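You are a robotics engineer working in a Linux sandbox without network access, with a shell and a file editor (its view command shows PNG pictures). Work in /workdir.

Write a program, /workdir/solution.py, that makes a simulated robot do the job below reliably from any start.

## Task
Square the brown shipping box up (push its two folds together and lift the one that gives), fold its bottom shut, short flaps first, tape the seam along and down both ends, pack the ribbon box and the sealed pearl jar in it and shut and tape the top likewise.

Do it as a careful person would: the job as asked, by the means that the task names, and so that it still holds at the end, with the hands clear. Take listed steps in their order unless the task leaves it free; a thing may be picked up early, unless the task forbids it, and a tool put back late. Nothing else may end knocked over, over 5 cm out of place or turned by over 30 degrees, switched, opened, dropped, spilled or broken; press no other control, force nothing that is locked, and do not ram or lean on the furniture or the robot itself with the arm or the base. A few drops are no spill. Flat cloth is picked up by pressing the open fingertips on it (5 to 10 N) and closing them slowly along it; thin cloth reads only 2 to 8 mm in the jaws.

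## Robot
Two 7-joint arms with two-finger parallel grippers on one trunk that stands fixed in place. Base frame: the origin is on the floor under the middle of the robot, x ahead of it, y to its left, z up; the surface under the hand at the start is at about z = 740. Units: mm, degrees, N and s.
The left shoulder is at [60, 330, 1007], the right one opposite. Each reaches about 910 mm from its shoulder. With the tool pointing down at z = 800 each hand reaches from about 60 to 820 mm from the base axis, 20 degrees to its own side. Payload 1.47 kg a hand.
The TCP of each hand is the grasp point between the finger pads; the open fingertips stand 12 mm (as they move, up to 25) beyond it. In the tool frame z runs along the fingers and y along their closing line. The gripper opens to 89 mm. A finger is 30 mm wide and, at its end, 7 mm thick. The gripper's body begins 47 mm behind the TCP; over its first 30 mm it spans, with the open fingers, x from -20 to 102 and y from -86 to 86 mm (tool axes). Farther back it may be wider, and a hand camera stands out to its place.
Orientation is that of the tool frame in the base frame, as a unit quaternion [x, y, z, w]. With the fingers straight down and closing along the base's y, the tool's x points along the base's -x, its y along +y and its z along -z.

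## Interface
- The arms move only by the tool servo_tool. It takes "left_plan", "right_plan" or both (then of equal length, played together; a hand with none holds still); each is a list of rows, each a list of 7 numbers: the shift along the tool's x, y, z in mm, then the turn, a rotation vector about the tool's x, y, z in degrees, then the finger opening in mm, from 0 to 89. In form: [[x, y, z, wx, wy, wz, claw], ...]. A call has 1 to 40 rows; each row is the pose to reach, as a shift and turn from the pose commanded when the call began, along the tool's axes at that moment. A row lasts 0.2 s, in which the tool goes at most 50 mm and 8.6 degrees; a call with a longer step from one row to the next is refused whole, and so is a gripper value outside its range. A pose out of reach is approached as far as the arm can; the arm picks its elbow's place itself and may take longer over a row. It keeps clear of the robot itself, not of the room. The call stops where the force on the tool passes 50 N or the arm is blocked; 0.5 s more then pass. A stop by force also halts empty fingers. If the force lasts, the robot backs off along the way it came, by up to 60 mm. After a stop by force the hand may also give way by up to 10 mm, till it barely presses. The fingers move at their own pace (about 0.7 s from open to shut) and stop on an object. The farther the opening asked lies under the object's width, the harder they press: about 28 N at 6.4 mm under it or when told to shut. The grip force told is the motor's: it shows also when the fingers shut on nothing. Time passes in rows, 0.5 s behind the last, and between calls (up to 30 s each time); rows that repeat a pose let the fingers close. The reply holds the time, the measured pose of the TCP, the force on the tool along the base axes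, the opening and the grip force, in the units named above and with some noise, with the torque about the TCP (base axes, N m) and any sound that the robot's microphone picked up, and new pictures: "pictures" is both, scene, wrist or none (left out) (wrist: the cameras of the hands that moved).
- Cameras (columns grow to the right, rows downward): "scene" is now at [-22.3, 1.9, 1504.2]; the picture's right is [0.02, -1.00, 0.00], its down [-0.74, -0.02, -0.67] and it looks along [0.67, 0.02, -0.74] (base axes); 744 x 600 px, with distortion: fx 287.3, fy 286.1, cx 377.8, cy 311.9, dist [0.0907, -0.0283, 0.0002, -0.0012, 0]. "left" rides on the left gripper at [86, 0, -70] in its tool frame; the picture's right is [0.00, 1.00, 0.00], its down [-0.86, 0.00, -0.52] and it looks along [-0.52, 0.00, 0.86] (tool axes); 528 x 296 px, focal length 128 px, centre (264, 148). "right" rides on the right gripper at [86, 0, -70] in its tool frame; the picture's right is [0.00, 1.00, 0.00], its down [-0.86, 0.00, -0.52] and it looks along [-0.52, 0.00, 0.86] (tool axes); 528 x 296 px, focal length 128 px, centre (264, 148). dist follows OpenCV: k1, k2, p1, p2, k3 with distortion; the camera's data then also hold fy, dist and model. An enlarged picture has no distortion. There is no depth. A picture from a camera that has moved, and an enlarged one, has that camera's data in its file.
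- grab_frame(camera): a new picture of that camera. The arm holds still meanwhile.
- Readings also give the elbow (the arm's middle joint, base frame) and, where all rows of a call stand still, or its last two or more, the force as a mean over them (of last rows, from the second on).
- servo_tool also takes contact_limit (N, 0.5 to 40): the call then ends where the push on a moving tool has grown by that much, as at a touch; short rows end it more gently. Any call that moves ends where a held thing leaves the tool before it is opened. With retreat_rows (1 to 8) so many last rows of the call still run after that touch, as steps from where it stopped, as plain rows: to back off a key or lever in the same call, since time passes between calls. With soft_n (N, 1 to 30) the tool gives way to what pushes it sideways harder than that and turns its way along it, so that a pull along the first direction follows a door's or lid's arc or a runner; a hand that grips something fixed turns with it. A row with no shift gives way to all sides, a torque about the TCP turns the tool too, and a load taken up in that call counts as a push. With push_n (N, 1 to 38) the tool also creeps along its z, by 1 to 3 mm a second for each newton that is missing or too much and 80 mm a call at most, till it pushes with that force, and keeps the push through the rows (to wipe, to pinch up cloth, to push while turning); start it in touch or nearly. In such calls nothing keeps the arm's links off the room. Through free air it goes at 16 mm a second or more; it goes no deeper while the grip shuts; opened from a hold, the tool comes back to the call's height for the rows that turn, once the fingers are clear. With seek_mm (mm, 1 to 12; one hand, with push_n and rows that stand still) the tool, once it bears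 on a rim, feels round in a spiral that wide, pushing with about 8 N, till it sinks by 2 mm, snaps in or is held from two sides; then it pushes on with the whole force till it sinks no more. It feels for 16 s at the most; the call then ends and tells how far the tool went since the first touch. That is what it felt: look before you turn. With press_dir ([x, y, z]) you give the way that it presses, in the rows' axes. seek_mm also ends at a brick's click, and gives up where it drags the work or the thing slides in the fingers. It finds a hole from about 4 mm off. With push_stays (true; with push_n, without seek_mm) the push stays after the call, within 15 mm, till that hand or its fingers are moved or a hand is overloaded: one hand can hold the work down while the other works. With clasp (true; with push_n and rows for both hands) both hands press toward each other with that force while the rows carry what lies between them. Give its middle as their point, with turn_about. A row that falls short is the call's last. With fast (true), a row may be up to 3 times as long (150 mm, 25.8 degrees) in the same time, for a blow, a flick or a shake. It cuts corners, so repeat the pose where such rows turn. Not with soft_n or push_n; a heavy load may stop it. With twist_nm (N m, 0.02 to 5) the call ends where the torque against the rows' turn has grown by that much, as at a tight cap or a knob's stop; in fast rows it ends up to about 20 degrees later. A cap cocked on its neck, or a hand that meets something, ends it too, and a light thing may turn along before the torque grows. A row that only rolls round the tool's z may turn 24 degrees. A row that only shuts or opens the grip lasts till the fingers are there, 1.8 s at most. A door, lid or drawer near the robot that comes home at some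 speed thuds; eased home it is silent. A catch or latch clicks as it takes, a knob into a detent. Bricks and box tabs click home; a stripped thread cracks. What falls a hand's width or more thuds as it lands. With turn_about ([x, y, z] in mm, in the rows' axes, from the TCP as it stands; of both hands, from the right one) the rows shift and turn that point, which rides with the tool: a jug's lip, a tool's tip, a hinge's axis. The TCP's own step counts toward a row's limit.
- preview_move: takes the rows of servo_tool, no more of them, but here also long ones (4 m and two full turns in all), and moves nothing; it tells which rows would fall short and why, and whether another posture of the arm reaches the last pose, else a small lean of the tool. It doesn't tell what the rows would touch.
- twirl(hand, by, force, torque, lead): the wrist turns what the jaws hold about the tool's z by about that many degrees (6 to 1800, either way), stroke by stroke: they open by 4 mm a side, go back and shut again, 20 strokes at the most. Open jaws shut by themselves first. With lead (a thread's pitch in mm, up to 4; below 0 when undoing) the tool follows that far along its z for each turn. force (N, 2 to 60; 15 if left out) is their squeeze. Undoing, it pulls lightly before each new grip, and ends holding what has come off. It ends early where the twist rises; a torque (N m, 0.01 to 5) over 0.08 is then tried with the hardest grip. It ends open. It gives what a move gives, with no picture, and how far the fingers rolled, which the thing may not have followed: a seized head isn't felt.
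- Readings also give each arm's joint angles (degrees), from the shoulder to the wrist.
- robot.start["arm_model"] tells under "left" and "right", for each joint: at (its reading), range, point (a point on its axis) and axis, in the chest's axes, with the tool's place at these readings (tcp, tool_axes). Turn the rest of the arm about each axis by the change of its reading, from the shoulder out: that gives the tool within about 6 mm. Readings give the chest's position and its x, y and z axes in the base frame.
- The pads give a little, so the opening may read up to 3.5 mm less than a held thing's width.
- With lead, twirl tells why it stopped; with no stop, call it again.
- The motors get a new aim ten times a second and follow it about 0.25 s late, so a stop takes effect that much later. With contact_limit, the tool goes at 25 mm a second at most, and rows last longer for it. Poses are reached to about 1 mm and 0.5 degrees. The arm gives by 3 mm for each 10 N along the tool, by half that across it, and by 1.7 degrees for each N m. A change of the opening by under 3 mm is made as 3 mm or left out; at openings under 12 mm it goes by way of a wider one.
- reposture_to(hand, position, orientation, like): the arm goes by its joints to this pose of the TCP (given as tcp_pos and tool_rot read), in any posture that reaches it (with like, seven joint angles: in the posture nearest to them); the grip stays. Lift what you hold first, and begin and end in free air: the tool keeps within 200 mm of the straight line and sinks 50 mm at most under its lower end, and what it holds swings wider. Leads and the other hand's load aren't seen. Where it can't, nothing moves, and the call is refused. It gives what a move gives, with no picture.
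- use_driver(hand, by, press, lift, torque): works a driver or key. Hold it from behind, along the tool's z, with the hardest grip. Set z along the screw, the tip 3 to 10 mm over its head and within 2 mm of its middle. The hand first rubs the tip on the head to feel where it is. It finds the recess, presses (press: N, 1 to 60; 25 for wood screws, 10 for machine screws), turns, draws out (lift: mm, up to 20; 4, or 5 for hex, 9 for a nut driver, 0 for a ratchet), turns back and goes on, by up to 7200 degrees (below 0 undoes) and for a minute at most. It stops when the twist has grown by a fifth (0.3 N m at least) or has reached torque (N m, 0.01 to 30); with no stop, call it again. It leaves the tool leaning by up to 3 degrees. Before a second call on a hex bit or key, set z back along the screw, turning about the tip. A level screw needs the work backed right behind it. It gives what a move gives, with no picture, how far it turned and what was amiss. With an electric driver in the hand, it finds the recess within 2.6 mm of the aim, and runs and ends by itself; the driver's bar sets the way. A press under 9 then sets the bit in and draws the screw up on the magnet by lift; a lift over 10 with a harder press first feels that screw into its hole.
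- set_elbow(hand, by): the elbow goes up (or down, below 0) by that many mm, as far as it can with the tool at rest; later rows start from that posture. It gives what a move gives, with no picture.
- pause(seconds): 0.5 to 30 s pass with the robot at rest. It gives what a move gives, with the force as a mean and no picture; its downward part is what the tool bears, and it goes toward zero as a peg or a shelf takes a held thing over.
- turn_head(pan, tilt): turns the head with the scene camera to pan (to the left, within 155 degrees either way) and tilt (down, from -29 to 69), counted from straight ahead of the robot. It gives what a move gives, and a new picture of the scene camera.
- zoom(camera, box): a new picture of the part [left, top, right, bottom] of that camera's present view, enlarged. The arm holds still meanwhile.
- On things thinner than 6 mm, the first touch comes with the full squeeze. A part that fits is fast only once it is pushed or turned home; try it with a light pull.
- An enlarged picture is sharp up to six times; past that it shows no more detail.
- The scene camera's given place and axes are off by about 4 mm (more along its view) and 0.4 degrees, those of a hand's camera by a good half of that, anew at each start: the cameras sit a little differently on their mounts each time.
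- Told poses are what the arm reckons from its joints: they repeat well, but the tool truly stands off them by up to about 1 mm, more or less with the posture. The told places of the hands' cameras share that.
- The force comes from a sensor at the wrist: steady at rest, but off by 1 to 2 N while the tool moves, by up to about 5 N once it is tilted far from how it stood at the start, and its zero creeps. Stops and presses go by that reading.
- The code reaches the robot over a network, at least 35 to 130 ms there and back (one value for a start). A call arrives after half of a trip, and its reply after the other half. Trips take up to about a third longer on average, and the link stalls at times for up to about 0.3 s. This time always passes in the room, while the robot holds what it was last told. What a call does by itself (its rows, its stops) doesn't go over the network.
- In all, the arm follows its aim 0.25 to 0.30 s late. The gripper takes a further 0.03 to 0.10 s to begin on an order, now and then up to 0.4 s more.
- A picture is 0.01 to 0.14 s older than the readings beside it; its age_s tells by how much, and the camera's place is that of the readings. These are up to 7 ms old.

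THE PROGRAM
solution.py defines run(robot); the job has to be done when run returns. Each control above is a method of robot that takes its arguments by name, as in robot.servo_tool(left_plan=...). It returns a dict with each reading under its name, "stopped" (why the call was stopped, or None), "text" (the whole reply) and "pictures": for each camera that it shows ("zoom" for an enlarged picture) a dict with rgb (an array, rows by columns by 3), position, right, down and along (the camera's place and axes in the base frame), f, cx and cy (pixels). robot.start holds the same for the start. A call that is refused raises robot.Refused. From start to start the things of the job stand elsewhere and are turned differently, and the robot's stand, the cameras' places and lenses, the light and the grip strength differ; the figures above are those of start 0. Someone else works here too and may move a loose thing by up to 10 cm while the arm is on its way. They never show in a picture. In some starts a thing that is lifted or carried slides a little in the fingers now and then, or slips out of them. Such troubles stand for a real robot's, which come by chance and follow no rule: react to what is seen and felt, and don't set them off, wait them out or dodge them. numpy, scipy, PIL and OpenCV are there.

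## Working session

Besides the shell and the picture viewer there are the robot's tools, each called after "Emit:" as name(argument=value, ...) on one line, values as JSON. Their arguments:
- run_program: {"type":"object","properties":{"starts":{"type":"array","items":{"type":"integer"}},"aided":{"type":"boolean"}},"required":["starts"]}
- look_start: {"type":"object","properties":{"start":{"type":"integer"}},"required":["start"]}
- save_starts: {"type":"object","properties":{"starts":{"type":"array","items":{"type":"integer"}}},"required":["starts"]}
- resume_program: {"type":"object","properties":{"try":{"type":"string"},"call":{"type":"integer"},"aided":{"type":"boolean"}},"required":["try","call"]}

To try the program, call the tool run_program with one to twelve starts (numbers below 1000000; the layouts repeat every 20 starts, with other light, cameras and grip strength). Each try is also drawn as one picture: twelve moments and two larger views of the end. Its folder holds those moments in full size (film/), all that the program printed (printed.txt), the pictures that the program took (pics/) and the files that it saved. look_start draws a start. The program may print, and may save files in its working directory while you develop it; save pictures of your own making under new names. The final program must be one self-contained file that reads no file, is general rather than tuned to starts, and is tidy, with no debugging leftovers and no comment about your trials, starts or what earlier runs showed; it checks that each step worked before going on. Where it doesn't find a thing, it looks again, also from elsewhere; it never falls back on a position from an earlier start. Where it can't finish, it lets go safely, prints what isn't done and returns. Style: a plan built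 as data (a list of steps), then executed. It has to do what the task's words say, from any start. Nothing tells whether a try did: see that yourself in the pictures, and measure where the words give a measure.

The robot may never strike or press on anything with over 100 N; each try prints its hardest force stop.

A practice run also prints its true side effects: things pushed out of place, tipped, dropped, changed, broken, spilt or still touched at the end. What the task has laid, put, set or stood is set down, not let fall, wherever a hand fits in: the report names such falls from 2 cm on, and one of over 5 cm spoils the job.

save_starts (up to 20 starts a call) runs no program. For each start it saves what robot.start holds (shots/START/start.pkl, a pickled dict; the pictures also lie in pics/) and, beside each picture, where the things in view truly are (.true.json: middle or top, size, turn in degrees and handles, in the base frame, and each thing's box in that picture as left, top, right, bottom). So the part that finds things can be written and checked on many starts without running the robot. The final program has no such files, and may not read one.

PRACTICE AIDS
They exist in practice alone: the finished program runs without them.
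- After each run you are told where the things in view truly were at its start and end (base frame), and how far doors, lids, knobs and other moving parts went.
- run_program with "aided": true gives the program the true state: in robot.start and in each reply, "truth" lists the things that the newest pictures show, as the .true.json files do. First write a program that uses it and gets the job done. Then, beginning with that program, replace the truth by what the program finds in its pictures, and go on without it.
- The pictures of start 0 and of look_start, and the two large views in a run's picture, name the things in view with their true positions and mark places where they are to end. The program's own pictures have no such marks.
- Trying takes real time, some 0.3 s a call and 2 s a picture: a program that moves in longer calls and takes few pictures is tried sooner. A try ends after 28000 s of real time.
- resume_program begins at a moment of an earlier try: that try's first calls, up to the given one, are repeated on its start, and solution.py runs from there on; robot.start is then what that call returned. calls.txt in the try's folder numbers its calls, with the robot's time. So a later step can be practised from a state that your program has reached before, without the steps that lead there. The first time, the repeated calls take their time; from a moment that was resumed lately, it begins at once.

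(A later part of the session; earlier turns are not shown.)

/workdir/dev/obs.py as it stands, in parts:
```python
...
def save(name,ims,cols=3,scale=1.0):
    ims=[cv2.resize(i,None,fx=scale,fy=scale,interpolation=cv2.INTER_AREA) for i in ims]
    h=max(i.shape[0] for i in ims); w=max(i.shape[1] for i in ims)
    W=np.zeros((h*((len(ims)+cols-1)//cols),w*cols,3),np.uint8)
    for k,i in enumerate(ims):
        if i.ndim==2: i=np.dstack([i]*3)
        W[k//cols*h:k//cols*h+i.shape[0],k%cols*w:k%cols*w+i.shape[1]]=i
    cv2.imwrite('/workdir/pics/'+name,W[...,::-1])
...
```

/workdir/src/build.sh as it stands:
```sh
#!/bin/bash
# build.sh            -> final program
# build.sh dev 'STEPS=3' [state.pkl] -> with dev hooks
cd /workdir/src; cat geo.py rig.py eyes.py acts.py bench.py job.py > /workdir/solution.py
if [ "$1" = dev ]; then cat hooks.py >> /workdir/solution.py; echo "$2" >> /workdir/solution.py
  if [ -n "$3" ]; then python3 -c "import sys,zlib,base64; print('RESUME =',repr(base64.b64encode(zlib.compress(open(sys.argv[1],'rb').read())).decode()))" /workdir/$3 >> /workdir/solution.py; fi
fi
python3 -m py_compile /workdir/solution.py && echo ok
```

Emit:
resume_program(try="069_start152", call=477)

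```text
start 152: the program ran to its end; ended at 901 s after 4 calls; force stops 0; side effects: none; picture: runs/072_start152/film.png
truly, at the start (base frame, mm): ribbon box middle [578.0, -273.0, 764.0], turned 82.0 degrees; brown shipping box inside top [365.0, 108.0, 813.0], turned -103.0 degrees; sealed pearl jar middle [357.0, -218.0, 771.0], turned -153.0 degrees; brown shipping box back top flap middle [482.0, -62.0, 751.0], turned to 0.0 degrees (shut 90.0, open 0.0); brown shipping box left wall middle [425.0, 125.0, 748.0], turned to 2.0 degrees (shut 90.0, open 0.0); brown shipping box right wall middle [381.0, -70.0, 744.0], turned to 2.0 degrees (shut 90.0, open 0.0); brown shipping box left top flap middle [515.0, 105.0, 748.0], turned to 0.0 degrees (shut 90.0, open 0.0); brown shipping box back wall middle [388.0, -40.0, 751.0], turned to 178.0 degrees (shut 90.0, open 0.0); brown shipping box left bottom flap middle [335.0, 146.0, 748.0], turned to 0.0 degrees (shut 90.0, open 0.0); brown shipping box front top flap middle [512.0, 75.0, 742.0], turned to 0.0 degrees (shut 90.0, open 0.0); red tape gun middle [498.0, 286.0, 769.0], turned 0.0 degrees; brown shipping box front bottom flap middle [324.0, 117.0, 742.0], turned to 0.0 degrees (shut 90.0, open 0.0); brown shipping box back bottom flap middle [294.0, -19.0, 751.0], turned to 0.0 degrees (shut 90.0, open 0.0); leaflet middle [789.0, -56.0, 873.0], turned -88.0 degrees; yarn peg middle [495.0, -565.0, 789.0], turned 90.0 degrees; yarn peg middle [445.0, -565.0, 789.0], turned 90.0 degrees
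truly, at the end (base frame, mm): brown shipping box middle [443.0, 140.0, 802.0], turned -2.0 degrees; ribbon box middle [485.0, 62.0, 771.0], turned 88.0 degrees; brown shipping box inside top [441.0, 68.0, 748.0], turned -2.0 degrees; sealed pearl jar middle [429.0, 64.0, 777.0], turned -128.0 degrees; brown shipping box right top flap middle [511.0, 65.0, 859.0], turned to 90.9 degrees (shut 90.0, open 0.0); brown shipping box right wall middle [546.0, 65.0, 802.0], turned to 87.2 degrees (shut 90.0, open 0.0); brown shipping box back top flap middle [447.0, 32.0, 863.0], turned to 90.4 degrees (shut 90.0, open 0.0); brown shipping box front top flap middle [442.0, 104.0, 863.0], turned to 90.3 degrees (shut 90.0, open 0.0); brown shipping box back wall middle [446.0, -4.0, 802.0], turned to 92.8 degrees (shut 90.0, open 0.0); leaflet middle [789.0, -56.0, 873.0], turned -88.0 degrees; brown shipping box left top flap middle [378.0, 71.0, 859.0], turned to 90.2 degrees (shut 90.0, open 0.0); brown shipping box back bottom flap middle [447.0, 32.0, 742.0], turned to 90.0 degrees (shut 90.0, open 0.0); brown shipping box front bottom flap middle [442.0, 104.0, 742.0], turned to 90.0 degrees (shut 90.0, open 0.0); red tape gun middle [501.0, 278.0, 769.0], turned -3.0 degrees; brown shipping box left wall middle [343.0, 71.0, 802.0], turned to 87.2 degrees (shut 90.0, open 0.0); brown shipping box left bottom flap middle [378.0, 71.0, 745.0], turned to 89.7 degrees (shut 90.0, open 0.0)
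truly, parts that move: brown shipping box back top flap turns from 90 (shut) to 0 (open) degrees: 0 at the start, -104.4 to 90.4 on the way, 90.4 at the end; brown shipping box left wall turns from 90 (shut) to 0 (open) degrees: 2 at the start, 2 to 135 on the way, 87.2 at the end; brown shipping box right wall turns from 90 (shut) to 0 (open) degrees: 2 at the start, 2 to 135 on the way, 87.2 at the end; brown shipping box left top flap turns from 90 (shut) to 0 (open) degrees: 0 at the start, 0 to 164 on the way, 90.2 at the end; brown shipping box back wall turns from 90 (shut) to 0 (open) degrees: 178 at the start, 45 to 178 on the way, 92.8 at the end; brown shipping box left bottom flap turns from 90 (shut) to 0 (open) degrees: 0 at the start, 0 to 168.9 on the way, 89.7 at the end; brown shipping box front top flap turns from 90 (shut) to 0 (open) degrees: 0 at the start, -108.7 to 90.4 on the way, 90.3 at the end; brown shipping box front bottom flap turns from 90 (shut) to 0 (open) degrees: 0 at the start, 0 to 90.3 on the way, 90 at the end
camera [ 696.   70. 1030.]
```

Emit:
resume_program(try="069_start153", call=466)

```text
start 153: the program ran to its end; ended at 841 s after 4 calls; force stops 0; side effects: none; picture: runs/073_start153/film.png
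truly, at the start (base frame, mm): ribbon box middle [563.0, -239.0, 764.0], turned 23.0 degrees; brown shipping box inside top [457.0, 176.0, 813.0], turned -78.0 degrees; sealed pearl jar middle [472.0, -137.0, 771.0], turned -84.0 degrees; brown shipping box left wall middle [503.0, 217.0, 748.0], turned to 2.0 degrees (shut 90.0, open 0.0); brown shipping box left bottom flap middle [413.0, 197.0, 748.0], turned to 0.0 degrees (shut 90.0, open 0.0); brown shipping box front bottom flap middle [416.0, 167.0, 742.0], turned to 0.0 degrees (shut 90.0, open 0.0); brown shipping box left top flap middle [594.0, 237.0, 748.0], turned to 0.0 degrees (shut 90.0, open 0.0); brown shipping box front top flap middle [604.0, 208.0, 742.0], turned to 0.0 degrees (shut 90.0, open 0.0); brown shipping box back bottom flap middle [446.0, 30.0, 751.0], turned to 0.0 degrees (shut 90.0, open 0.0); brown shipping box back wall middle [540.0, 51.0, 751.0], turned to 178.0 degrees (shut 90.0, open 0.0); brown shipping box back top flap middle [634.0, 72.0, 751.0], turned to 0.0 degrees (shut 90.0, open 0.0); leaflet middle [770.0, 135.0, 873.0], turned -84.0 degrees; red tape gun middle [578.0, 472.0, 769.0], turned -8.0 degrees; yarn peg middle [445.0, -415.0, 789.0], turned 90.0 degrees; yarn peg middle [495.0, -415.0, 789.0], turned 90.0 degrees; yarn peg middle [545.0, -415.0, 789.0], turned 90.0 degrees
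truly, at the end (base frame, mm): brown shipping box middle [425.0, 178.0, 802.0], turned 1.0 degrees; ribbon box middle [470.0, 100.0, 771.0], turned 92.0 degrees; brown shipping box inside top [426.0, 106.0, 748.0], turned 1.0 degrees; sealed pearl jar middle [414.0, 100.0, 777.0], turned 19.0 degrees; brown shipping box right top flap middle [496.0, 106.0, 859.0], turned to 90.5 degrees (shut 90.0, open 0.0); brown shipping box right wall middle [531.0, 108.0, 802.0], turned to 87.2 degrees (shut 90.0, open 0.0); brown shipping box back top flap middle [433.0, 70.0, 863.0], turned to 90.3 degrees (shut 90.0, open 0.0); leaflet middle [770.0, 135.0, 873.0], turned -84.0 degrees; brown shipping box front top flap middle [425.0, 142.0, 863.0], turned to 90.3 degrees (shut 90.0, open 0.0); brown shipping box back wall middle [434.0, 35.0, 802.0], turned to 92.8 degrees (shut 90.0, open 0.0); brown shipping box left top flap middle [363.0, 107.0, 859.0], turned to 90.1 degrees (shut 90.0, open 0.0); brown shipping box back bottom flap middle [433.0, 70.0, 742.0], turned to 90.0 degrees (shut 90.0, open 0.0); brown shipping box front bottom flap middle [425.0, 142.0, 742.0], turned to 90.0 degrees (shut 90.0, open 0.0); brown shipping box left wall middle [328.0, 104.0, 802.0], turned to 87.2 degrees (shut 90.0, open 0.0); brown shipping box left bottom flap middle [363.0, 107.0, 745.0], turned to 89.7 degrees (shut 90.0, open 0.0); yarn peg middle [445.0, -415.0, 789.0], turned 90.0 degrees
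truly, parts that move: brown shipping box left wall turns from 90 (shut) to 0 (open) degrees: 2 at the start, 2 to 135 on the way, 87.2 at the end; brown shipping box left bottom flap turns from 90 (shut) to 0 (open) degrees: 0 at the start, 0 to 169 on the way, 89.7 at the end; brown shipping box front bottom flap turns from 90 (shut) to 0 (open) degrees: 0 at the start, 0 to 90.5 on the way, 90 at the end; brown shipping box left top flap turns from 90 (shut) to 0 (open) degrees: 0 at the start, 0 to 164.1 on the way, 90.1 at the end; brown shipping box front top flap turns from 90 (shut) to 0 (open) degrees: 0 at the start, -110.3 to 90.4 on the way, 90.3 at the end; brown shipping box back bottom flap turns from 90 (shut) to 0 (open) degrees: 0 at the start, 0 to 90.5 on the way, 90 at the end; brown shipping box back wall turns from 90 (shut) to 0 (open) degrees: 178 at the start, 45 to 178 on the way, 92.8 at the end; brown shipping box back top flap turns from 90 (shut) to 0 (open) degrees: 0 at the start, -106.8 to 90.4 on the way, 90.3 at the end
camera [ 696.   72. 1033.]
```

Emit:
resume_program(try="069_start154", call=489)

```text
start 154: the program ran to its end; ended at 882 s after 4 calls; force stops 0; side effects: none; picture: runs/074_start154/film.png
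truly, at the start (base frame, mm): ribbon box middle [575.0, -194.0, 764.0], turned 160.0 degrees; brown shipping box inside top [308.0, 120.0, 813.0], turned -75.0 degrees; sealed pearl jar middle [296.0, -224.0, 771.0], turned 61.0 degrees; red tape gun middle [464.0, 413.0, 769.0], turned -27.0 degrees; brown shipping box back wall middle [397.0, -2.0, 751.0], turned to 178.0 degrees (shut 90.0, open 0.0); brown shipping box back top flap middle [490.0, 23.0, 751.0], turned to 0.0 degrees (shut 90.0, open 0.0); brown shipping box back bottom flap middle [304.0, -26.0, 751.0], turned to 0.0 degrees (shut 90.0, open 0.0); brown shipping box left top flap middle [443.0, 186.0, 748.0], turned to 0.0 degrees (shut 90.0, open 0.0); brown shipping box front top flap middle [454.0, 158.0, 742.0], turned to 0.0 degrees (shut 90.0, open 0.0); leaflet middle [748.0, 71.0, 873.0], turned -92.0 degrees; brown shipping box left wall middle [354.0, 163.0, 748.0], turned to 2.0 degrees (shut 90.0, open 0.0); brown shipping box front bottom flap middle [268.0, 109.0, 742.0], turned to 0.0 degrees (shut 90.0, open 0.0); yarn peg middle [445.0, -465.0, 789.0], turned 90.0 degrees; yarn peg middle [495.0, -465.0, 789.0], turned 90.0 degrees; yarn peg middle [395.0, -465.0, 789.0], turned 90.0 degrees; brown shipping box left bottom flap middle [264.0, 139.0, 748.0], turned to 0.0 degrees (shut 90.0, open 0.0)
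truly, at the end (base frame, mm): brown shipping box middle [418.0, 137.0, 802.0], turned 0.0 degrees; ribbon box middle [460.0, 63.0, 771.0], turned -91.0 degrees; brown shipping box inside top [417.0, 66.0, 748.0], turned 0.0 degrees; brown shipping box right top flap middle [487.0, 64.0, 859.0], turned to 90.6 degrees (shut 90.0, open 0.0); brown shipping box right wall middle [523.0, 65.0, 802.0], turned to 87.2 degrees (shut 90.0, open 0.0); leaflet middle [748.0, 71.0, 873.0], turned -92.0 degrees; brown shipping box back top flap middle [424.0, 29.0, 863.0], turned to 90.3 degrees (shut 90.0, open 0.0); brown shipping box front top flap middle [418.0, 102.0, 863.0], turned to 90.3 degrees (shut 90.0, open 0.0); brown shipping box back wall middle [424.0, -6.0, 802.0], turned to 92.8 degrees (shut 90.0, open 0.0); brown shipping box left top flap middle [354.0, 68.0, 859.0], turned to 90.2 degrees (shut 90.0, open 0.0); brown shipping box back bottom flap middle [424.0, 29.0, 742.0], turned to 90.0 degrees (shut 90.0, open 0.0); brown shipping box left wall middle [319.0, 66.0, 802.0], turned to 87.2 degrees (shut 90.0, open 0.0); yarn peg middle [395.0, -465.0, 789.0], turned 90.0 degrees; yarn peg middle [345.0, -465.0, 789.0], turned 90.0 degrees; yarn peg middle [445.0, -465.0, 789.0], turned 90.0 degrees; yarn peg middle [495.0, -465.0, 789.0], turned 90.0 degrees
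truly, parts that move: brown shipping box back wall turns from 90 (shut) to 0 (open) degrees: 178 at the start, 45 to 178 on the way, 92.8 at the end; brown shipping box back top flap turns from 90 (shut) to 0 (open) degrees: 0 at the start, -107.3 to 90.4 on the way, 90.3 at the end; brown shipping box back bottom flap turns from 90 (shut) to 0 (open) degrees: 0 at the start, 0 to 90.4 on the way, 90 at the end; brown shipping box left top flap turns from 90 (shut) to 0 (open) degrees: 0 at the start, 0 to 164.8 on the way, 90.2 at the end; brown shipping box front top flap turns from 90 (shut) to 0 (open) degrees: 0 at the start, -109.3 to 90.4 on the way, 90.3 at the end; brown shipping box left wall turns from 90 (shut) to 0 (open) degrees: 2 at the start, 2 to 135 on the way, 87.2 at the end; brown shipping box front bottom flap turns from 90 (shut) to 0 (open) degrees: 0 at the start, 0 to 90.3 on the way, 90 at the end; brown shipping box left bottom flap turns from 90 (shut) to 0 (open) degrees: 0 at the start, 0 to 169.4 on the way, 89.7 at the end
camera [ 695.   70. 1030.]
```

Emit:
resume_program(try="069_start155", call=515)

```text
start 155: the program ran to its end; ended at 941 s after 4 calls; force stops 0; side effects: none; picture: runs/075_start155/film.png
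truly, at the start (base frame, mm): ribbon box middle [486.0, -239.0, 764.0], turned 160.0 degrees; brown shipping box inside top [333.0, 106.0, 813.0], turned -63.0 degrees; sealed pearl jar middle [391.0, -340.0, 771.0], turned -67.0 degrees; brown shipping box left top flap middle [451.0, 199.0, 748.0], turned to 0.0 degrees (shut 90.0, open 0.0); brown shipping box left wall middle [368.0, 157.0, 748.0], turned to 2.0 degrees (shut 90.0, open 0.0); brown shipping box front top flap middle [468.0, 174.0, 742.0], turned to 0.0 degrees (shut 90.0, open 0.0); brown shipping box back bottom flap middle [358.0, -38.0, 751.0], turned to 0.0 degrees (shut 90.0, open 0.0); brown shipping box back top flap middle [531.0, 49.0, 751.0], turned to 0.0 degrees (shut 90.0, open 0.0); red tape gun middle [401.0, 340.0, 769.0], turned -3.0 degrees; brown shipping box back wall middle [444.0, 5.0, 751.0], turned to 178.0 degrees (shut 90.0, open 0.0); brown shipping box left bottom flap middle [286.0, 116.0, 748.0], turned to 0.0 degrees (shut 90.0, open 0.0); brown shipping box front bottom flap middle [296.0, 87.0, 742.0], turned to 0.0 degrees (shut 90.0, open 0.0); leaflet middle [707.0, -49.0, 873.0], turned -92.0 degrees
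truly, at the end (base frame, mm): brown shipping box middle [391.0, 127.0, 802.0], turned -9.0 degrees; ribbon box middle [421.0, 46.0, 771.0], turned -99.0 degrees; brown shipping box inside top [380.0, 56.0, 748.0], turned -9.0 degrees; sealed pearl jar middle [367.0, 55.0, 777.0], turned -20.0 degrees; brown shipping box right top flap middle [448.0, 44.0, 858.0], turned to 91.5 degrees (shut 90.0, open 0.0); leaflet middle [707.0, -49.0, 873.0], turned -92.0 degrees; brown shipping box right wall middle [483.0, 39.0, 802.0], turned to 87.2 degrees (shut 90.0, open 0.0); brown shipping box front top flap middle [386.0, 92.0, 863.0], turned to 90.3 degrees (shut 90.0, open 0.0); brown shipping box back top flap middle [380.0, 20.0, 863.0], turned to 90.4 degrees (shut 90.0, open 0.0); brown shipping box back wall middle [375.0, -15.0, 802.0], turned to 92.8 degrees (shut 90.0, open 0.0); brown shipping box left top flap middle [318.0, 68.0, 859.0], turned to 90.5 degrees (shut 90.0, open 0.0); brown shipping box front bottom flap middle [386.0, 92.0, 742.0], turned to 90.0 degrees (shut 90.0, open 0.0); brown shipping box back bottom flap middle [380.0, 20.0, 742.0], turned to 90.0 degrees (shut 90.0, open 0.0); brown shipping box left bottom flap middle [318.0, 68.0, 745.0], turned to 89.7 degrees (shut 90.0, open 0.0); brown shipping box left wall middle [282.0, 72.0, 802.0], turned to 87.2 degrees (shut 90.0, open 0.0); red tape gun middle [404.0, 335.0, 769.0], turned -5.0 degrees
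truly, parts that move: brown shipping box left top flap turns from 90 (shut) to 0 (open) degrees: 0 at the start, 0 to 166.2 on the way, 90.5 at the end; brown shipping box left wall turns from 90 (shut) to 0 (open) degrees: 2 at the start, 2 to 135 on the way, 87.2 at the end; brown shipping box front top flap turns from 90 (shut) to 0 (open) degrees: 0 at the start, -106.7 to 90.4 on the way, 90.3 at the end; brown shipping box back bottom flap turns from 90 (shut) to 0 (open) degrees: 0 at the start, 0 to 90.6 on the way, 90 at the end; brown shipping box back top flap turns from 90 (shut) to 0 (open) degrees: 0 at the start, -110.7 to 90.4 on the way, 90.4 at the end; brown shipping box back wall turns from 90 (shut) to 0 (open) degrees: 178 at the start, 45 to 178 on the way, 92.8 at the end; brown shipping box left bottom flap turns from 90 (shut) to 0 (open) degrees: 0 at the start, 0 to 168.3 on the way, 89.7 at the end; brown shipping box front bottom flap turns from 90 (shut) to 0 (open) degrees: 0 at the start, 0 to 90.5 on the way, 90 at the end
camera [ 698.   73. 1034.]
```

Emit:
resume_program(try="069_start156", call=476)

```text
start 156: the program ran to its end; ended at 863 s after 4 calls; force stops 0; side effects: none; picture: runs/076_start156/film.png
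truly, at the start (base frame, mm): ribbon box middle [496.0, -120.0, 764.0], turned 36.0 degrees; brown shipping box inside top [309.0, 185.0, 813.0], turned -62.0 degrees; sealed pearl jar middle [639.0, -177.0, 771.0], turned -32.0 degrees; swift spindle middle [415.0, -467.0, 790.0], turned 90.0 degrees; yarn peg middle [395.0, -415.0, 789.0], turned 90.0 degrees; yarn peg middle [445.0, -415.0, 789.0], turned 90.0 degrees; brown shipping box left top flap middle [425.0, 280.0, 748.0], turned to 0.0 degrees (shut 90.0, open 0.0); brown shipping box left wall middle [343.0, 237.0, 748.0], turned to 2.0 degrees (shut 90.0, open 0.0); yarn peg middle [495.0, -415.0, 789.0], turned 90.0 degrees; bearing ring middle [475.0, -467.0, 768.0], turned 90.0 degrees; upper foot middle [450.0, -565.0, 753.0], turned -2.0 degrees; brown shipping box front top flap middle [442.0, 255.0, 742.0], turned to 0.0 degrees (shut 90.0, open 0.0); yarn peg middle [545.0, -415.0, 789.0], turned 90.0 degrees; bearing ring middle [535.0, -467.0, 768.0], turned 90.0 degrees; peg block middle [470.0, -442.0, 752.0], turned -90.0 degrees; brown shipping box back top flap middle [508.0, 131.0, 751.0], turned to 0.0 degrees (shut 90.0, open 0.0)
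truly, at the end (base frame, mm): brown shipping box middle [372.0, 190.0, 802.0], turned -12.0 degrees; ribbon box middle [395.0, 104.0, 771.0], turned 78.0 degrees; brown shipping box inside top [356.0, 120.0, 748.0], turned -12.0 degrees; sealed pearl jar middle [342.0, 116.0, 777.0], turned 50.0 degrees; leaflet middle [693.0, 132.0, 873.0], turned -86.0 degrees; brown shipping box right top flap middle [424.0, 104.0, 858.0], turned to 91.6 degrees (shut 90.0, open 0.0); brown shipping box right wall middle [459.0, 98.0, 802.0], turned to 87.2 degrees (shut 90.0, open 0.0); brown shipping box back top flap middle [355.0, 84.0, 863.0], turned to 90.4 degrees (shut 90.0, open 0.0); brown shipping box front top flap middle [364.0, 156.0, 863.0], turned to 90.3 degrees (shut 90.0, open 0.0); brown shipping box back wall middle [347.0, 49.0, 802.0], turned to 92.8 degrees (shut 90.0, open 0.0); brown shipping box back bottom flap middle [355.0, 84.0, 742.0], turned to 90.0 degrees (shut 90.0, open 0.0); brown shipping box left top flap middle [295.0, 135.0, 859.0], turned to 90.5 degrees (shut 90.0, open 0.0); brown shipping box front bottom flap middle [364.0, 156.0, 742.0], turned to 90.0 degrees (shut 90.0, open 0.0); yarn peg middle [395.0, -415.0, 789.0], turned 90.0 degrees; yarn peg middle [445.0, -415.0, 789.0], turned 90.0 degrees; yarn peg middle [495.0, -415.0, 789.0], turned 90.0 degrees
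truly, parts that move: brown shipping box left top flap turns from 90 (shut) to 0 (open) degrees: 0 at the start, 0 to 166 on the way, 90.5 at the end; brown shipping box left wall turns from 90 (shut) to 0 (open) degrees: 2 at the start, 2 to 135 on the way, 87.2 at the end; brown shipping box front top flap turns from 90 (shut) to 0 (open) degrees: 0 at the start, -106.6 to 90.3 on the way, 90.3 at the end; brown shipping box back top flap turns from 90 (shut) to 0 (open) degrees: 0 at the start, -109.3 to 90.4 on the way, 90.4 at the end; brown shipping box left bottom flap turns from 90 (shut) to 0 (open) degrees: 0 at the start, 0 to 168.8 on the way, 89.7 at the end; brown shipping box front bottom flap turns from 90 (shut) to 0 (open) degrees: 0 at the start, 0 to 90.6 on the way, 90 at the end; brown shipping box back wall turns from 90 (shut) to 0 (open) degrees: 178 at the start, 45 to 178 on the way, 92.8 at the end; brown shipping box right bottom flap turns from 90 (shut) to 0 (open) degrees: -0 at the start, -0 to 164.7 on the way, 89.7 at the end
camera [ 697.   70. 1032.]
```

Emit:
resume_program(try="069_start157", call=486)

```text
start 157: the program ran to its end; ended at 889 s after 4 calls; force stops 0; side effects: none; picture: runs/077_start157/film.png
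truly, at the start (base frame, mm): ribbon box middle [548.0, -294.0, 764.0], turned -20.0 degrees; brown shipping box inside top [377.0, 53.0, 813.0], turned -109.0 degrees; sealed pearl jar middle [273.0, -249.0, 771.0], turned -127.0 degrees; yarn peg middle [495.0, -515.0, 789.0], turned 90.0 degrees; yarn peg middle [445.0, -515.0, 789.0], turned 90.0 degrees; yarn peg middle [395.0, -515.0, 789.0], turned 90.0 degrees; brown shipping box left wall middle [439.0, 63.0, 748.0], turned to 2.0 degrees (shut 90.0, open 0.0); brown shipping box left bottom flap middle [352.0, 94.0, 748.0], turned to 0.0 degrees (shut 90.0, open 0.0); brown shipping box left top flap middle [526.0, 32.0, 748.0], turned to 0.0 degrees (shut 90.0, open 0.0); yarn peg middle [345.0, -515.0, 789.0], turned 90.0 degrees; brown shipping box front bottom flap middle [338.0, 67.0, 742.0], turned to 0.0 degrees (shut 90.0, open 0.0); bearing ring middle [485.0, -567.0, 768.0], turned 90.0 degrees; brown shipping box front top flap middle [520.0, 3.0, 742.0], turned to 0.0 degrees (shut 90.0, open 0.0); peg block middle [420.0, -542.0, 752.0], turned -90.0 degrees; bearing ring middle [425.0, -567.0, 768.0], turned 90.0 degrees; brown shipping box right top flap middle [460.0, -156.0, 744.0], turned to -0.0 degrees (shut 90.0, open 0.0)
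truly, at the end (base frame, mm): brown shipping box middle [442.0, 139.0, 802.0], turned -2.0 degrees; ribbon box middle [483.0, 65.0, 771.0], turned 88.0 degrees; brown shipping box inside top [439.0, 67.0, 748.0], turned -2.0 degrees; sealed pearl jar middle [427.0, 64.0, 777.0], turned -102.0 degrees; brown shipping box right top flap middle [509.0, 63.0, 859.0], turned to 90.7 degrees (shut 90.0, open 0.0); brown shipping box right wall middle [544.0, 64.0, 802.0], turned to 87.2 degrees (shut 90.0, open 0.0); brown shipping box back top flap middle [445.0, 31.0, 863.0], turned to 90.3 degrees (shut 90.0, open 0.0); brown shipping box front top flap middle [441.0, 103.0, 863.0], turned to 90.3 degrees (shut 90.0, open 0.0); leaflet middle [758.0, -68.0, 873.0], turned -91.0 degrees; brown shipping box back wall middle [443.0, -5.0, 802.0], turned to 92.8 degrees (shut 90.0, open 0.0); brown shipping box left top flap middle [377.0, 71.0, 859.0], turned to 90.2 degrees (shut 90.0, open 0.0); brown shipping box back bottom flap middle [445.0, 31.0, 742.0], turned to 90.0 degrees (shut 90.0, open 0.0); brown shipping box front bottom flap middle [441.0, 103.0, 742.0], turned to 90.0 degrees (shut 90.0, open 0.0); brown shipping box left wall middle [341.0, 71.0, 802.0], turned to 87.2 degrees (shut 90.0, open 0.0); brown shipping box left bottom flap middle [377.0, 71.0, 745.0], turned to 89.7 degrees (shut 90.0, open 0.0); red tape gun middle [472.0, 314.0, 769.0], turned -16.0 degrees
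truly, parts that move: brown shipping box left wall turns from 90 (shut) to 0 (open) degrees: 2 at the start, 2 to 135 on the way, 87.2 at the end; brown shipping box left bottom flap turns from 90 (shut) to 0 (open) degrees: 0 at the start, 0 to 169.5 on the way, 89.7 at the end; brown shipping box left top flap turns from 90 (shut) to 0 (open) degrees: 0 at the start, 0 to 163.3 on the way, 90.2 at the end; brown shipping box front bottom flap turns from 90 (shut) to 0 (open) degrees: 0 at the start, 0 to 90.3 on the way, 90 at the end; brown shipping box front top flap turns from 90 (shut) to 0 (open) degrees: 0 at the start, -109.9 to 90.4 on the way, 90.3 at the end; brown shipping box right top flap turns from 90 (shut) to 0 (open) degrees: -0 at the start, -0 to 166.5 on the way, 90.7 at the end; brown shipping box back top flap turns from 90 (shut) to 0 (open) degrees: 0 at the start, -105.3 to 90.4 on the way, 90.3 at the end; brown shipping box right wall turns from 90 (shut) to 0 (open) degrees: 2 at the start, 2 to 135 on the way, 87.2 at the end
camera [ 696.   72. 1031.]
```

Emit:
resume_program(try="069_start158", call=482)

```text
start 158: the program ran to its end; ended at 899 s after 4 calls; force stops 0; side effects: none; picture: runs/078_start158/film.png
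truly, at the start (base frame, mm): ribbon box middle [379.0, -177.0, 764.0], turned -88.0 degrees; brown shipping box inside top [415.0, 213.0, 813.0], turned -119.0 degrees; sealed pearl jar middle [261.0, -91.0, 771.0], turned -105.0 degrees; brown shipping box left wall middle [478.0, 213.0, 748.0], turned to 2.0 degrees (shut 90.0, open 0.0); brown shipping box left top flap middle [558.0, 168.0, 748.0], turned to 0.0 degrees (shut 90.0, open 0.0); leaflet middle [746.0, 145.0, 873.0], turned -95.0 degrees; red tape gun middle [474.0, 503.0, 769.0], turned 0.0 degrees; brown shipping box right wall middle [380.0, 38.0, 744.0], turned to 2.0 degrees (shut 90.0, open 0.0); brown shipping box back wall middle [395.0, 64.0, 751.0], turned to 178.0 degrees (shut 90.0, open 0.0); brown shipping box back top flap middle [479.0, 18.0, 751.0], turned to 0.0 degrees (shut 90.0, open 0.0); brown shipping box left bottom flap middle [397.0, 258.0, 748.0], turned to 0.0 degrees (shut 90.0, open 0.0); brown shipping box front top flap middle [547.0, 140.0, 742.0], turned to 0.0 degrees (shut 90.0, open 0.0); brown shipping box back bottom flap middle [311.0, 111.0, 751.0], turned to 0.0 degrees (shut 90.0, open 0.0); brown shipping box front bottom flap middle [379.0, 234.0, 742.0], turned to 0.0 degrees (shut 90.0, open 0.0); yarn peg middle [395.0, -365.0, 789.0], turned 90.0 degrees; yarn peg middle [345.0, -365.0, 789.0], turned 90.0 degrees
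truly, at the end (base frame, mm): brown shipping box middle [412.0, 189.0, 802.0], turned -3.0 degrees; ribbon box middle [450.0, 111.0, 771.0], turned -93.0 degrees; brown shipping box inside top [408.0, 118.0, 748.0], turned -3.0 degrees; brown shipping box right top flap middle [477.0, 112.0, 859.0], turned to 91.0 degrees (shut 90.0, open 0.0); brown shipping box right wall middle [513.0, 112.0, 802.0], turned to 87.2 degrees (shut 90.0, open 0.0); leaflet middle [746.0, 145.0, 873.0], turned -95.0 degrees; brown shipping box back top flap middle [412.0, 81.0, 863.0], turned to 90.4 degrees (shut 90.0, open 0.0); brown shipping box front top flap middle [410.0, 154.0, 863.0], turned to 90.3 degrees (shut 90.0, open 0.0); brown shipping box back wall middle [411.0, 45.0, 802.0], turned to 92.8 degrees (shut 90.0, open 0.0); brown shipping box left top flap middle [345.0, 122.0, 859.0], turned to 90.3 degrees (shut 90.0, open 0.0); brown shipping box back bottom flap middle [412.0, 81.0, 742.0], turned to 90.0 degrees (shut 90.0, open 0.0); brown shipping box front bottom flap middle [410.0, 154.0, 742.0], turned to 90.0 degrees (shut 90.0, open 0.0); yarn peg middle [395.0, -365.0, 789.0], turned 90.0 degrees; yarn peg middle [345.0, -365.0, 789.0], turned 90.0 degrees; yarn peg middle [445.0, -365.0, 789.0], turned 90.0 degrees; brown shipping box left wall middle [309.0, 123.0, 802.0], turned to 87.2 degrees (shut 90.0, open 0.0)
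truly, parts that move: brown shipping box left wall turns from 90 (shut) to 0 (open) degrees: 2 at the start, 2 to 135 on the way, 87.2 at the end; brown shipping box left top flap turns from 90 (shut) to 0 (open) degrees: 0 at the start, 0 to 165.5 on the way, 90.3 at the end; brown shipping box right wall turns from 90 (shut) to 0 (open) degrees: 2 at the start, 2 to 135 on the way, 87.2 at the end; brown shipping box back wall turns from 90 (shut) to 0 (open) degrees: 178 at the start, 45 to 178 on the way, 92.8 at the end; brown shipping box back top flap turns from 90 (shut) to 0 (open) degrees: 0 at the start, -111.1 to 90.4 on the way, 90.4 at the end; brown shipping box left bottom flap turns from 90 (shut) to 0 (open) degrees: 0 at the start, 0 to 169 on the way, 89.7 at the end; brown shipping box front top flap turns from 90 (shut) to 0 (open) degrees: 0 at the start, -106 to 90.4 on the way, 90.3 at the end; brown shipping box back bottom flap turns from 90 (shut) to 0 (open) degrees: 0 at the start, 0 to 90.6 on the way, 90 at the end
camera [ 696.   71. 1030.]
```

Emit:
resume_program(try="069_start159", call=457)

```text
start 159: the program ran to its end; ended at 835 s after 4 calls; force stops 0; side effects: none; picture: runs/079_start159/film.png
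truly, at the start (base frame, mm): ribbon box middle [569.0, -134.0, 764.0], turned 55.0 degrees; brown shipping box inside top [454.0, 225.0, 813.0], turned -106.0 degrees; sealed pearl jar middle [389.0, -103.0, 771.0], turned -136.0 degrees; brown shipping box back top flap middle [562.0, 50.0, 751.0], turned to 0.0 degrees (shut 90.0, open 0.0); brown shipping box back wall middle [469.0, 76.0, 751.0], turned to 178.0 degrees (shut 90.0, open 0.0); brown shipping box left bottom flap middle [426.0, 264.0, 748.0], turned to 0.0 degrees (shut 90.0, open 0.0); brown shipping box front bottom flap middle [414.0, 237.0, 742.0], turned to 0.0 degrees (shut 90.0, open 0.0); brown shipping box left wall middle [515.0, 240.0, 748.0], turned to 2.0 degrees (shut 90.0, open 0.0); brown shipping box back bottom flap middle [376.0, 102.0, 751.0], turned to 0.0 degrees (shut 90.0, open 0.0); yarn peg middle [495.0, -415.0, 789.0], turned 90.0 degrees; yarn peg middle [545.0, -415.0, 789.0], turned 90.0 degrees; yarn peg middle [445.0, -415.0, 789.0], turned 90.0 degrees; yarn peg middle [595.0, -415.0, 789.0], turned 90.0 degrees; red tape gun middle [536.0, 442.0, 769.0], turned -1.0 degrees; brown shipping box left top flap middle [604.0, 215.0, 748.0], turned to 0.0 degrees (shut 90.0, open 0.0); brown shipping box front top flap middle [600.0, 185.0, 742.0], turned to 0.0 degrees (shut 90.0, open 0.0)
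truly, at the end (base frame, mm): brown shipping box middle [443.0, 216.0, 802.0], turned -2.0 degrees; ribbon box middle [484.0, 136.0, 771.0], turned 89.0 degrees; brown shipping box inside top [441.0, 144.0, 748.0], turned -2.0 degrees; sealed pearl jar middle [428.0, 139.0, 777.0], turned -120.0 degrees; brown shipping box right top flap middle [510.0, 141.0, 858.0], turned to 91.8 degrees (shut 90.0, open 0.0); brown shipping box right wall middle [546.0, 142.0, 802.0], turned to 87.2 degrees (shut 90.0, open 0.0); brown shipping box back top flap middle [446.0, 108.0, 863.0], turned to 90.4 degrees (shut 90.0, open 0.0); brown shipping box front top flap middle [442.0, 180.0, 863.0], turned to 90.3 degrees (shut 90.0, open 0.0); brown shipping box back wall middle [445.0, 72.0, 802.0], turned to 92.8 degrees (shut 90.0, open 0.0); leaflet middle [828.0, 129.0, 873.0], turned -93.0 degrees; brown shipping box left top flap middle [378.0, 148.0, 859.0], turned to 90.4 degrees (shut 90.0, open 0.0); brown shipping box back bottom flap middle [446.0, 108.0, 742.0], turned to 90.0 degrees (shut 90.0, open 0.0); brown shipping box front bottom flap middle [442.0, 180.0, 742.0], turned to 90.0 degrees (shut 90.0, open 0.0); brown shipping box left wall middle [342.0, 147.0, 802.0], turned to 87.2 degrees (shut 90.0, open 0.0); brown shipping box left bottom flap middle [378.0, 148.0, 745.0], turned to 89.7 degrees (shut 90.0, open 0.0); yarn peg middle [445.0, -415.0, 789.0], turned 90.0 degrees
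truly, parts that move: brown shipping box back top flap turns from 90 (shut) to 0 (open) degrees: 0 at the start, -107.2 to 90.4 on the way, 90.4 at the end; brown shipping box back wall turns from 90 (shut) to 0 (open) degrees: 178 at the start, 45 to 178 on the way, 92.8 at the end; brown shipping box left bottom flap turns from 90 (shut) to 0 (open) degrees: 0 at the start, 0 to 168.4 on the way, 89.7 at the end; brown shipping box front bottom flap turns from 90 (shut) to 0 (open) degrees: 0 at the start, 0 to 90.5 on the way, 90 at the end; brown shipping box left wall turns from 90 (shut) to 0 (open) degrees: 2 at the start, 2 to 135 on the way, 87.2 at the end; brown shipping box back bottom flap turns from 90 (shut) to 0 (open) degrees: 0 at the start, 0 to 90.5 on the way, 90 at the end; brown shipping box left top flap turns from 90 (shut) to 0 (open) degrees: 0 at the start, 0 to 161.9 on the way, 90.4 at the end; brown shipping box front top flap turns from 90 (shut) to 0 (open) degrees: 0 at the start, -110 to 90.4 on the way, 90.3 at the end
camera [ 695.   70. 1032.]
```

Emit:
resume_program(try="069_start163", call=475)

```text
start 163: the program ran to its end; ended at 896 s after 4 calls; force stops 0; side effects: none; picture: runs/080_start163/film.png
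truly, at the start (base frame, mm): ribbon box middle [504.0, -194.0, 764.0], turned -106.0 degrees; brown shipping box inside top [462.0, 218.0, 813.0], turned -133.0 degrees; sealed pearl jar middle [407.0, -154.0, 771.0], turned 76.0 degrees; brown shipping box back top flap middle [477.0, 13.0, 751.0], turned to 0.0 degrees (shut 90.0, open 0.0); brown shipping box right wall middle [386.0, 56.0, 744.0], turned to 2.0 degrees (shut 90.0, open 0.0); brown shipping box back wall middle [407.0, 79.0, 751.0], turned to 178.0 degrees (shut 90.0, open 0.0); brown shipping box left bottom flap middle [454.0, 266.0, 748.0], turned to 0.0 degrees (shut 90.0, open 0.0); brown shipping box front bottom flap middle [431.0, 247.0, 742.0], turned to 0.0 degrees (shut 90.0, open 0.0); brown shipping box back bottom flap middle [336.0, 144.0, 751.0], turned to 0.0 degrees (shut 90.0, open 0.0); brown shipping box right bottom flap middle [318.0, 119.0, 744.0], turned to -0.0 degrees (shut 90.0, open 0.0); brown shipping box front top flap middle [572.0, 116.0, 742.0], turned to 0.0 degrees (shut 90.0, open 0.0); brown shipping box left wall middle [522.0, 203.0, 748.0], turned to 2.0 degrees (shut 90.0, open 0.0); red tape gun middle [504.0, 416.0, 769.0], turned -15.0 degrees; yarn peg middle [445.0, -465.0, 789.0], turned 90.0 degrees; yarn peg middle [495.0, -465.0, 789.0], turned 90.0 degrees; brown shipping box left top flap middle [590.0, 141.0, 748.0], turned to 0.0 degrees (shut 90.0, open 0.0)
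truly, at the end (base frame, mm): brown shipping box middle [444.0, 146.0, 802.0], turned -2.0 degrees; ribbon box middle [486.0, 68.0, 771.0], turned -91.0 degrees; brown shipping box inside top [442.0, 75.0, 748.0], turned -2.0 degrees; sealed pearl jar middle [429.0, 70.0, 777.0], turned -173.0 degrees; brown shipping box right top flap middle [511.0, 71.0, 859.0], turned to 91.0 degrees (shut 90.0, open 0.0); brown shipping box right wall middle [547.0, 72.0, 802.0], turned to 87.2 degrees (shut 90.0, open 0.0); brown shipping box back top flap middle [447.0, 38.0, 863.0], turned to 90.4 degrees (shut 90.0, open 0.0); brown shipping box front top flap middle [443.0, 111.0, 863.0], turned to 90.3 degrees (shut 90.0, open 0.0); brown shipping box back wall middle [446.0, 3.0, 802.0], turned to 92.8 degrees (shut 90.0, open 0.0); brown shipping box left top flap middle [379.0, 78.0, 859.0], turned to 90.2 degrees (shut 90.0, open 0.0); leaflet middle [806.0, -38.0, 873.0], turned -88.0 degrees; brown shipping box back bottom flap middle [447.0, 38.0, 742.0], turned to 90.0 degrees (shut 90.0, open 0.0); brown shipping box front bottom flap middle [443.0, 111.0, 742.0], turned to 90.0 degrees (shut 90.0, open 0.0); brown shipping box left wall middle [343.0, 77.0, 802.0], turned to 87.2 degrees (shut 90.0, open 0.0); brown shipping box left bottom flap middle [379.0, 78.0, 745.0], turned to 89.7 degrees (shut 90.0, open 0.0); yarn peg middle [445.0, -465.0, 789.0], turned 90.0 degrees
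truly, parts that move: brown shipping box back top flap turns from 90 (shut) to 0 (open) degrees: 0 at the start, -110.7 to 90.4 on the way, 90.4 at the end; brown shipping box right wall turns from 90 (shut) to 0 (open) degrees: 2 at the start, 2 to 135 on the way, 87.2 at the end; brown shipping box back wall turns from 90 (shut) to 0 (open) degrees: 178 at the start, 45 to 178 on the way, 92.8 at the end; brown shipping box left bottom flap turns from 90 (shut) to 0 (open) degrees: 0 at the start, 0 to 168.2 on the way, 89.7 at the end; brown shipping box front bottom flap turns from 90 (shut) to 0 (open) degrees: 0 at the start, 0 to 90.6 on the way, 90 at the end; brown shipping box back bottom flap turns from 90 (shut) to 0 (open) degrees: 0 at the start, 0 to 90.6 on the way, 90 at the end; brown shipping box right bottom flap turns from 90 (shut) to 0 (open) degrees: -0 at the start, -0 to 165.8 on the way, 89.7 at the end; brown shipping box front top flap turns from 90 (shut) to 0 (open) degrees: 0 at the start, -107.2 to 90.4 on the way, 90.3 at the end
camera [ 697.   72. 1031.]
```

Emit:
resume_program(try="069_start167", call=530)

```text
start 167: the program ran to its end; ended at 936 s after 4 calls; force stops 0; side effects: none; picture: runs/081_start167/film.png
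truly, at the start (base frame, mm): brown shipping box middle [378.0, 149.0, 742.0], turned -12.0 degrees; ribbon box middle [707.0, -98.0, 764.0], turned 5.0 degrees; brown shipping box inside top [366.0, 95.0, 813.0], turned -12.0 degrees; sealed pearl jar middle [415.0, -107.0, 771.0], turned 12.0 degrees; brown shipping box left top flap middle [368.0, 245.0, 748.0], turned to 0.0 degrees (shut 90.0, open 0.0); brown shipping box front top flap middle [398.0, 243.0, 742.0], turned to 0.0 degrees (shut 90.0, open 0.0); brown shipping box left wall middle [348.0, 155.0, 748.0], turned to 2.0 degrees (shut 90.0, open 0.0); brown shipping box back top flap middle [535.0, 214.0, 751.0], turned to 0.0 degrees (shut 90.0, open 0.0); brown shipping box back wall middle [515.0, 120.0, 751.0], turned to 178.0 degrees (shut 90.0, open 0.0); brown shipping box left bottom flap middle [329.0, 65.0, 748.0], turned to 0.0 degrees (shut 90.0, open 0.0); brown shipping box front bottom flap middle [358.0, 55.0, 742.0], turned to 0.0 degrees (shut 90.0, open 0.0); brown shipping box back bottom flap middle [494.0, 25.0, 751.0], turned to 0.0 degrees (shut 90.0, open 0.0); yarn peg middle [445.0, -415.0, 789.0], turned 90.0 degrees; yarn peg middle [395.0, -415.0, 789.0], turned 90.0 degrees; yarn peg middle [495.0, -415.0, 789.0], turned 90.0 degrees; yarn peg middle [545.0, -415.0, 789.0], turned 90.0 degrees
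truly, at the end (base frame, mm): brown shipping box middle [442.0, 188.0, 802.0], turned -2.0 degrees; ribbon box middle [479.0, 108.0, 771.0], turned 89.0 degrees; brown shipping box inside top [439.0, 116.0, 748.0], turned -2.0 degrees; sealed pearl jar middle [425.0, 110.0, 777.0], turned 126.0 degrees; brown shipping box right top flap middle [509.0, 112.0, 859.0], turned to 90.9 degrees (shut 90.0, open 0.0); brown shipping box right wall middle [544.0, 113.0, 802.0], turned to 87.2 degrees (shut 90.0, open 0.0); brown shipping box back top flap middle [444.0, 80.0, 863.0], turned to 90.4 degrees (shut 90.0, open 0.0); brown shipping box front top flap middle [440.0, 152.0, 863.0], turned to 90.3 degrees (shut 90.0, open 0.0); brown shipping box back wall middle [443.0, 44.0, 802.0], turned to 92.8 degrees (shut 90.0, open 0.0); brown shipping box left top flap middle [376.0, 120.0, 859.0], turned to 90.2 degrees (shut 90.0, open 0.0); leaflet middle [795.0, 215.0, 873.0], turned -88.0 degrees; brown shipping box back bottom flap middle [444.0, 80.0, 742.0], turned to 90.0 degrees (shut 90.0, open 0.0); brown shipping box front bottom flap middle [440.0, 152.0, 742.0], turned to 90.0 degrees (shut 90.0, open 0.0); brown shipping box left wall middle [341.0, 119.0, 802.0], turned to 87.2 degrees (shut 90.0, open 0.0); brown shipping box left bottom flap middle [376.0, 120.0, 745.0], turned to 89.7 degrees (shut 90.0, open 0.0); yarn peg middle [395.0, -415.0, 789.0], turned 90.0 degrees
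truly, parts that move: brown shipping box left top flap turns from 90 (shut) to 0 (open) degrees: 0 at the start, 0 to 165.2 on the way, 90.2 at the end; brown shipping box front top flap turns from 90 (shut) to 0 (open) degrees: 0 at the start, -106.7 to 90.4 on the way, 90.3 at the end; brown shipping box left wall turns from 90 (shut) to 0 (open) degrees: 2 at the start, 2 to 135 on the way, 87.2 at the end; brown shipping box back top flap turns from 90 (shut) to 0 (open) degrees: 0 at the start, -112.4 to 90.4 on the way, 90.4 at the end; brown shipping box back wall turns from 90 (shut) to 0 (open) degrees: 178 at the start, 45 to 178 on the way, 92.8 at the end; brown shipping box left bottom flap turns from 90 (shut) to 0 (open) degrees: 0 at the start, 0 to 168.7 on the way, 89.7 at the end; brown shipping box front bottom flap turns from 90 (shut) to 0 (open) degrees: 0 at the start, 0 to 90.6 on the way, 90 at the end; brown shipping box back bottom flap turns from 90 (shut) to 0 (open) degrees: 0 at the start, 0 to 90.6 on the way, 90 at the end
camera [ 694.   71. 1030.]
```

Emit:
resume_program(try="069_start169", call=506)

```text
start 169: the program ran to its end; ended at 913 s after 4 calls; force stops 1, the hardest at 53 N; side effects: none; picture: runs/082_start169/film.png
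truly, at the start (base frame, mm): ribbon box middle [594.0, -193.0, 764.0], turned -73.0 degrees; brown shipping box inside top [436.0, 177.0, 813.0], turned -119.0 degrees; sealed pearl jar middle [391.0, -135.0, 771.0], turned -81.0 degrees; brown shipping box left bottom flap middle [417.0, 222.0, 748.0], turned to 0.0 degrees (shut 90.0, open 0.0); brown shipping box left wall middle [498.0, 177.0, 748.0], turned to 2.0 degrees (shut 90.0, open 0.0); brown shipping box front bottom flap middle [399.0, 198.0, 742.0], turned to 0.0 degrees (shut 90.0, open 0.0); brown shipping box back top flap middle [500.0, -18.0, 751.0], turned to 0.0 degrees (shut 90.0, open 0.0); red tape gun middle [544.0, 378.0, 769.0], turned -4.0 degrees; brown shipping box back wall middle [416.0, 29.0, 751.0], turned to 178.0 degrees (shut 90.0, open 0.0); brown shipping box left top flap middle [579.0, 133.0, 748.0], turned to 0.0 degrees (shut 90.0, open 0.0); brown shipping box front top flap middle [568.0, 104.0, 742.0], turned to 0.0 degrees (shut 90.0, open 0.0); brown shipping box back bottom flap middle [332.0, 75.0, 751.0], turned to 0.0 degrees (shut 90.0, open 0.0); yarn peg middle [445.0, -465.0, 789.0], turned 90.0 degrees; yarn peg middle [495.0, -465.0, 789.0], turned 90.0 degrees; yarn peg middle [545.0, -465.0, 789.0], turned 90.0 degrees; yarn peg middle [595.0, -465.0, 789.0], turned 90.0 degrees
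truly, at the end (base frame, mm): brown shipping box middle [442.0, 165.0, 802.0], turned -2.0 degrees; ribbon box middle [483.0, 90.0, 771.0], turned 88.0 degrees; brown shipping box inside top [439.0, 94.0, 748.0], turned -2.0 degrees; sealed pearl jar middle [426.0, 89.0, 777.0], turned 41.0 degrees; brown shipping box right top flap middle [509.0, 90.0, 858.0], turned to 91.0 degrees (shut 90.0, open 0.0); brown shipping box right wall middle [544.0, 90.0, 802.0], turned to 87.2 degrees (shut 90.0, open 0.0); brown shipping box back top flap middle [445.0, 57.0, 863.0], turned to 90.4 degrees (shut 90.0, open 0.0); brown shipping box front top flap middle [441.0, 130.0, 863.0], turned to 90.3 degrees (shut 90.0, open 0.0); brown shipping box back wall middle [443.0, 22.0, 802.0], turned to 92.8 degrees (shut 90.0, open 0.0); leaflet middle [822.0, 37.0, 873.0], turned -86.0 degrees; brown shipping box left top flap middle [377.0, 97.0, 859.0], turned to 90.3 degrees (shut 90.0, open 0.0); brown shipping box back bottom flap middle [445.0, 57.0, 742.0], turned to 90.0 degrees (shut 90.0, open 0.0); brown shipping box front bottom flap middle [441.0, 130.0, 742.0], turned to 90.0 degrees (shut 90.0, open 0.0); brown shipping box left wall middle [341.0, 97.0, 802.0], turned to 87.2 degrees (shut 90.0, open 0.0); brown shipping box left bottom flap middle [377.0, 97.0, 745.0], turned to 89.7 degrees (shut 90.0, open 0.0); red tape gun middle [547.0, 373.0, 769.0], turned -6.0 degrees
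truly, parts that move: brown shipping box left bottom flap turns from 90 (shut) to 0 (open) degrees: 0 at the start, 0 to 169.4 on the way, 89.7 at the end; brown shipping box left wall turns from 90 (shut) to 0 (open) degrees: 2 at the start, 2 to 135 on the way, 87.2 at the end; brown shipping box front bottom flap turns from 90 (shut) to 0 (open) degrees: 0 at the start, -0.2 to 90.4 on the way, 90 at the end; brown shipping box back top flap turns from 90 (shut) to 0 (open) degrees: 0 at the start, -110.8 to 90.4 on the way, 90.4 at the end; brown shipping box back wall turns from 90 (shut) to 0 (open) degrees: 178 at the start, 45 to 178 on the way, 92.8 at the end; brown shipping box left top flap turns from 90 (shut) to 0 (open) degrees: 0 at the start, 0 to 162.5 on the way, 90.3 at the end; brown shipping box front top flap turns from 90 (shut) to 0 (open) degrees: 0 at the start, -105.4 to 90.4 on the way, 90.3 at the end; brown shipping box back bottom flap turns from 90 (shut) to 0 (open) degrees: 0 at the start, -1.5 to 90.5 on the way, 90 at the end
camera [ 696.   70. 1032.]
```

```bash
cd /workdir && src/build.sh && cmp solution.py dev/sol_069_final.py && echo "final restored" && python3 - <<'E'
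import glob
from PIL import Image, ImageDraw
fs=[f for n in range(71,83) for f in glob.glob(f'runs/{n:03d}_start*/behind.png')]
W=Image.new('RGB',(528*3,296*4))
for i,f in enumerate(fs):
    m=Image.open(f).convert('RGB').resize((528,296)); ImageDraw.Draw(m).text((4,280),f.split('/')[1],fill=(200,0,0))
    W.paste(m,(528*(i%3),296*(i//3)))
W.save('pics/behind_all.png'); print(len(fs))
E
```

```text
ok
final restored
12
```

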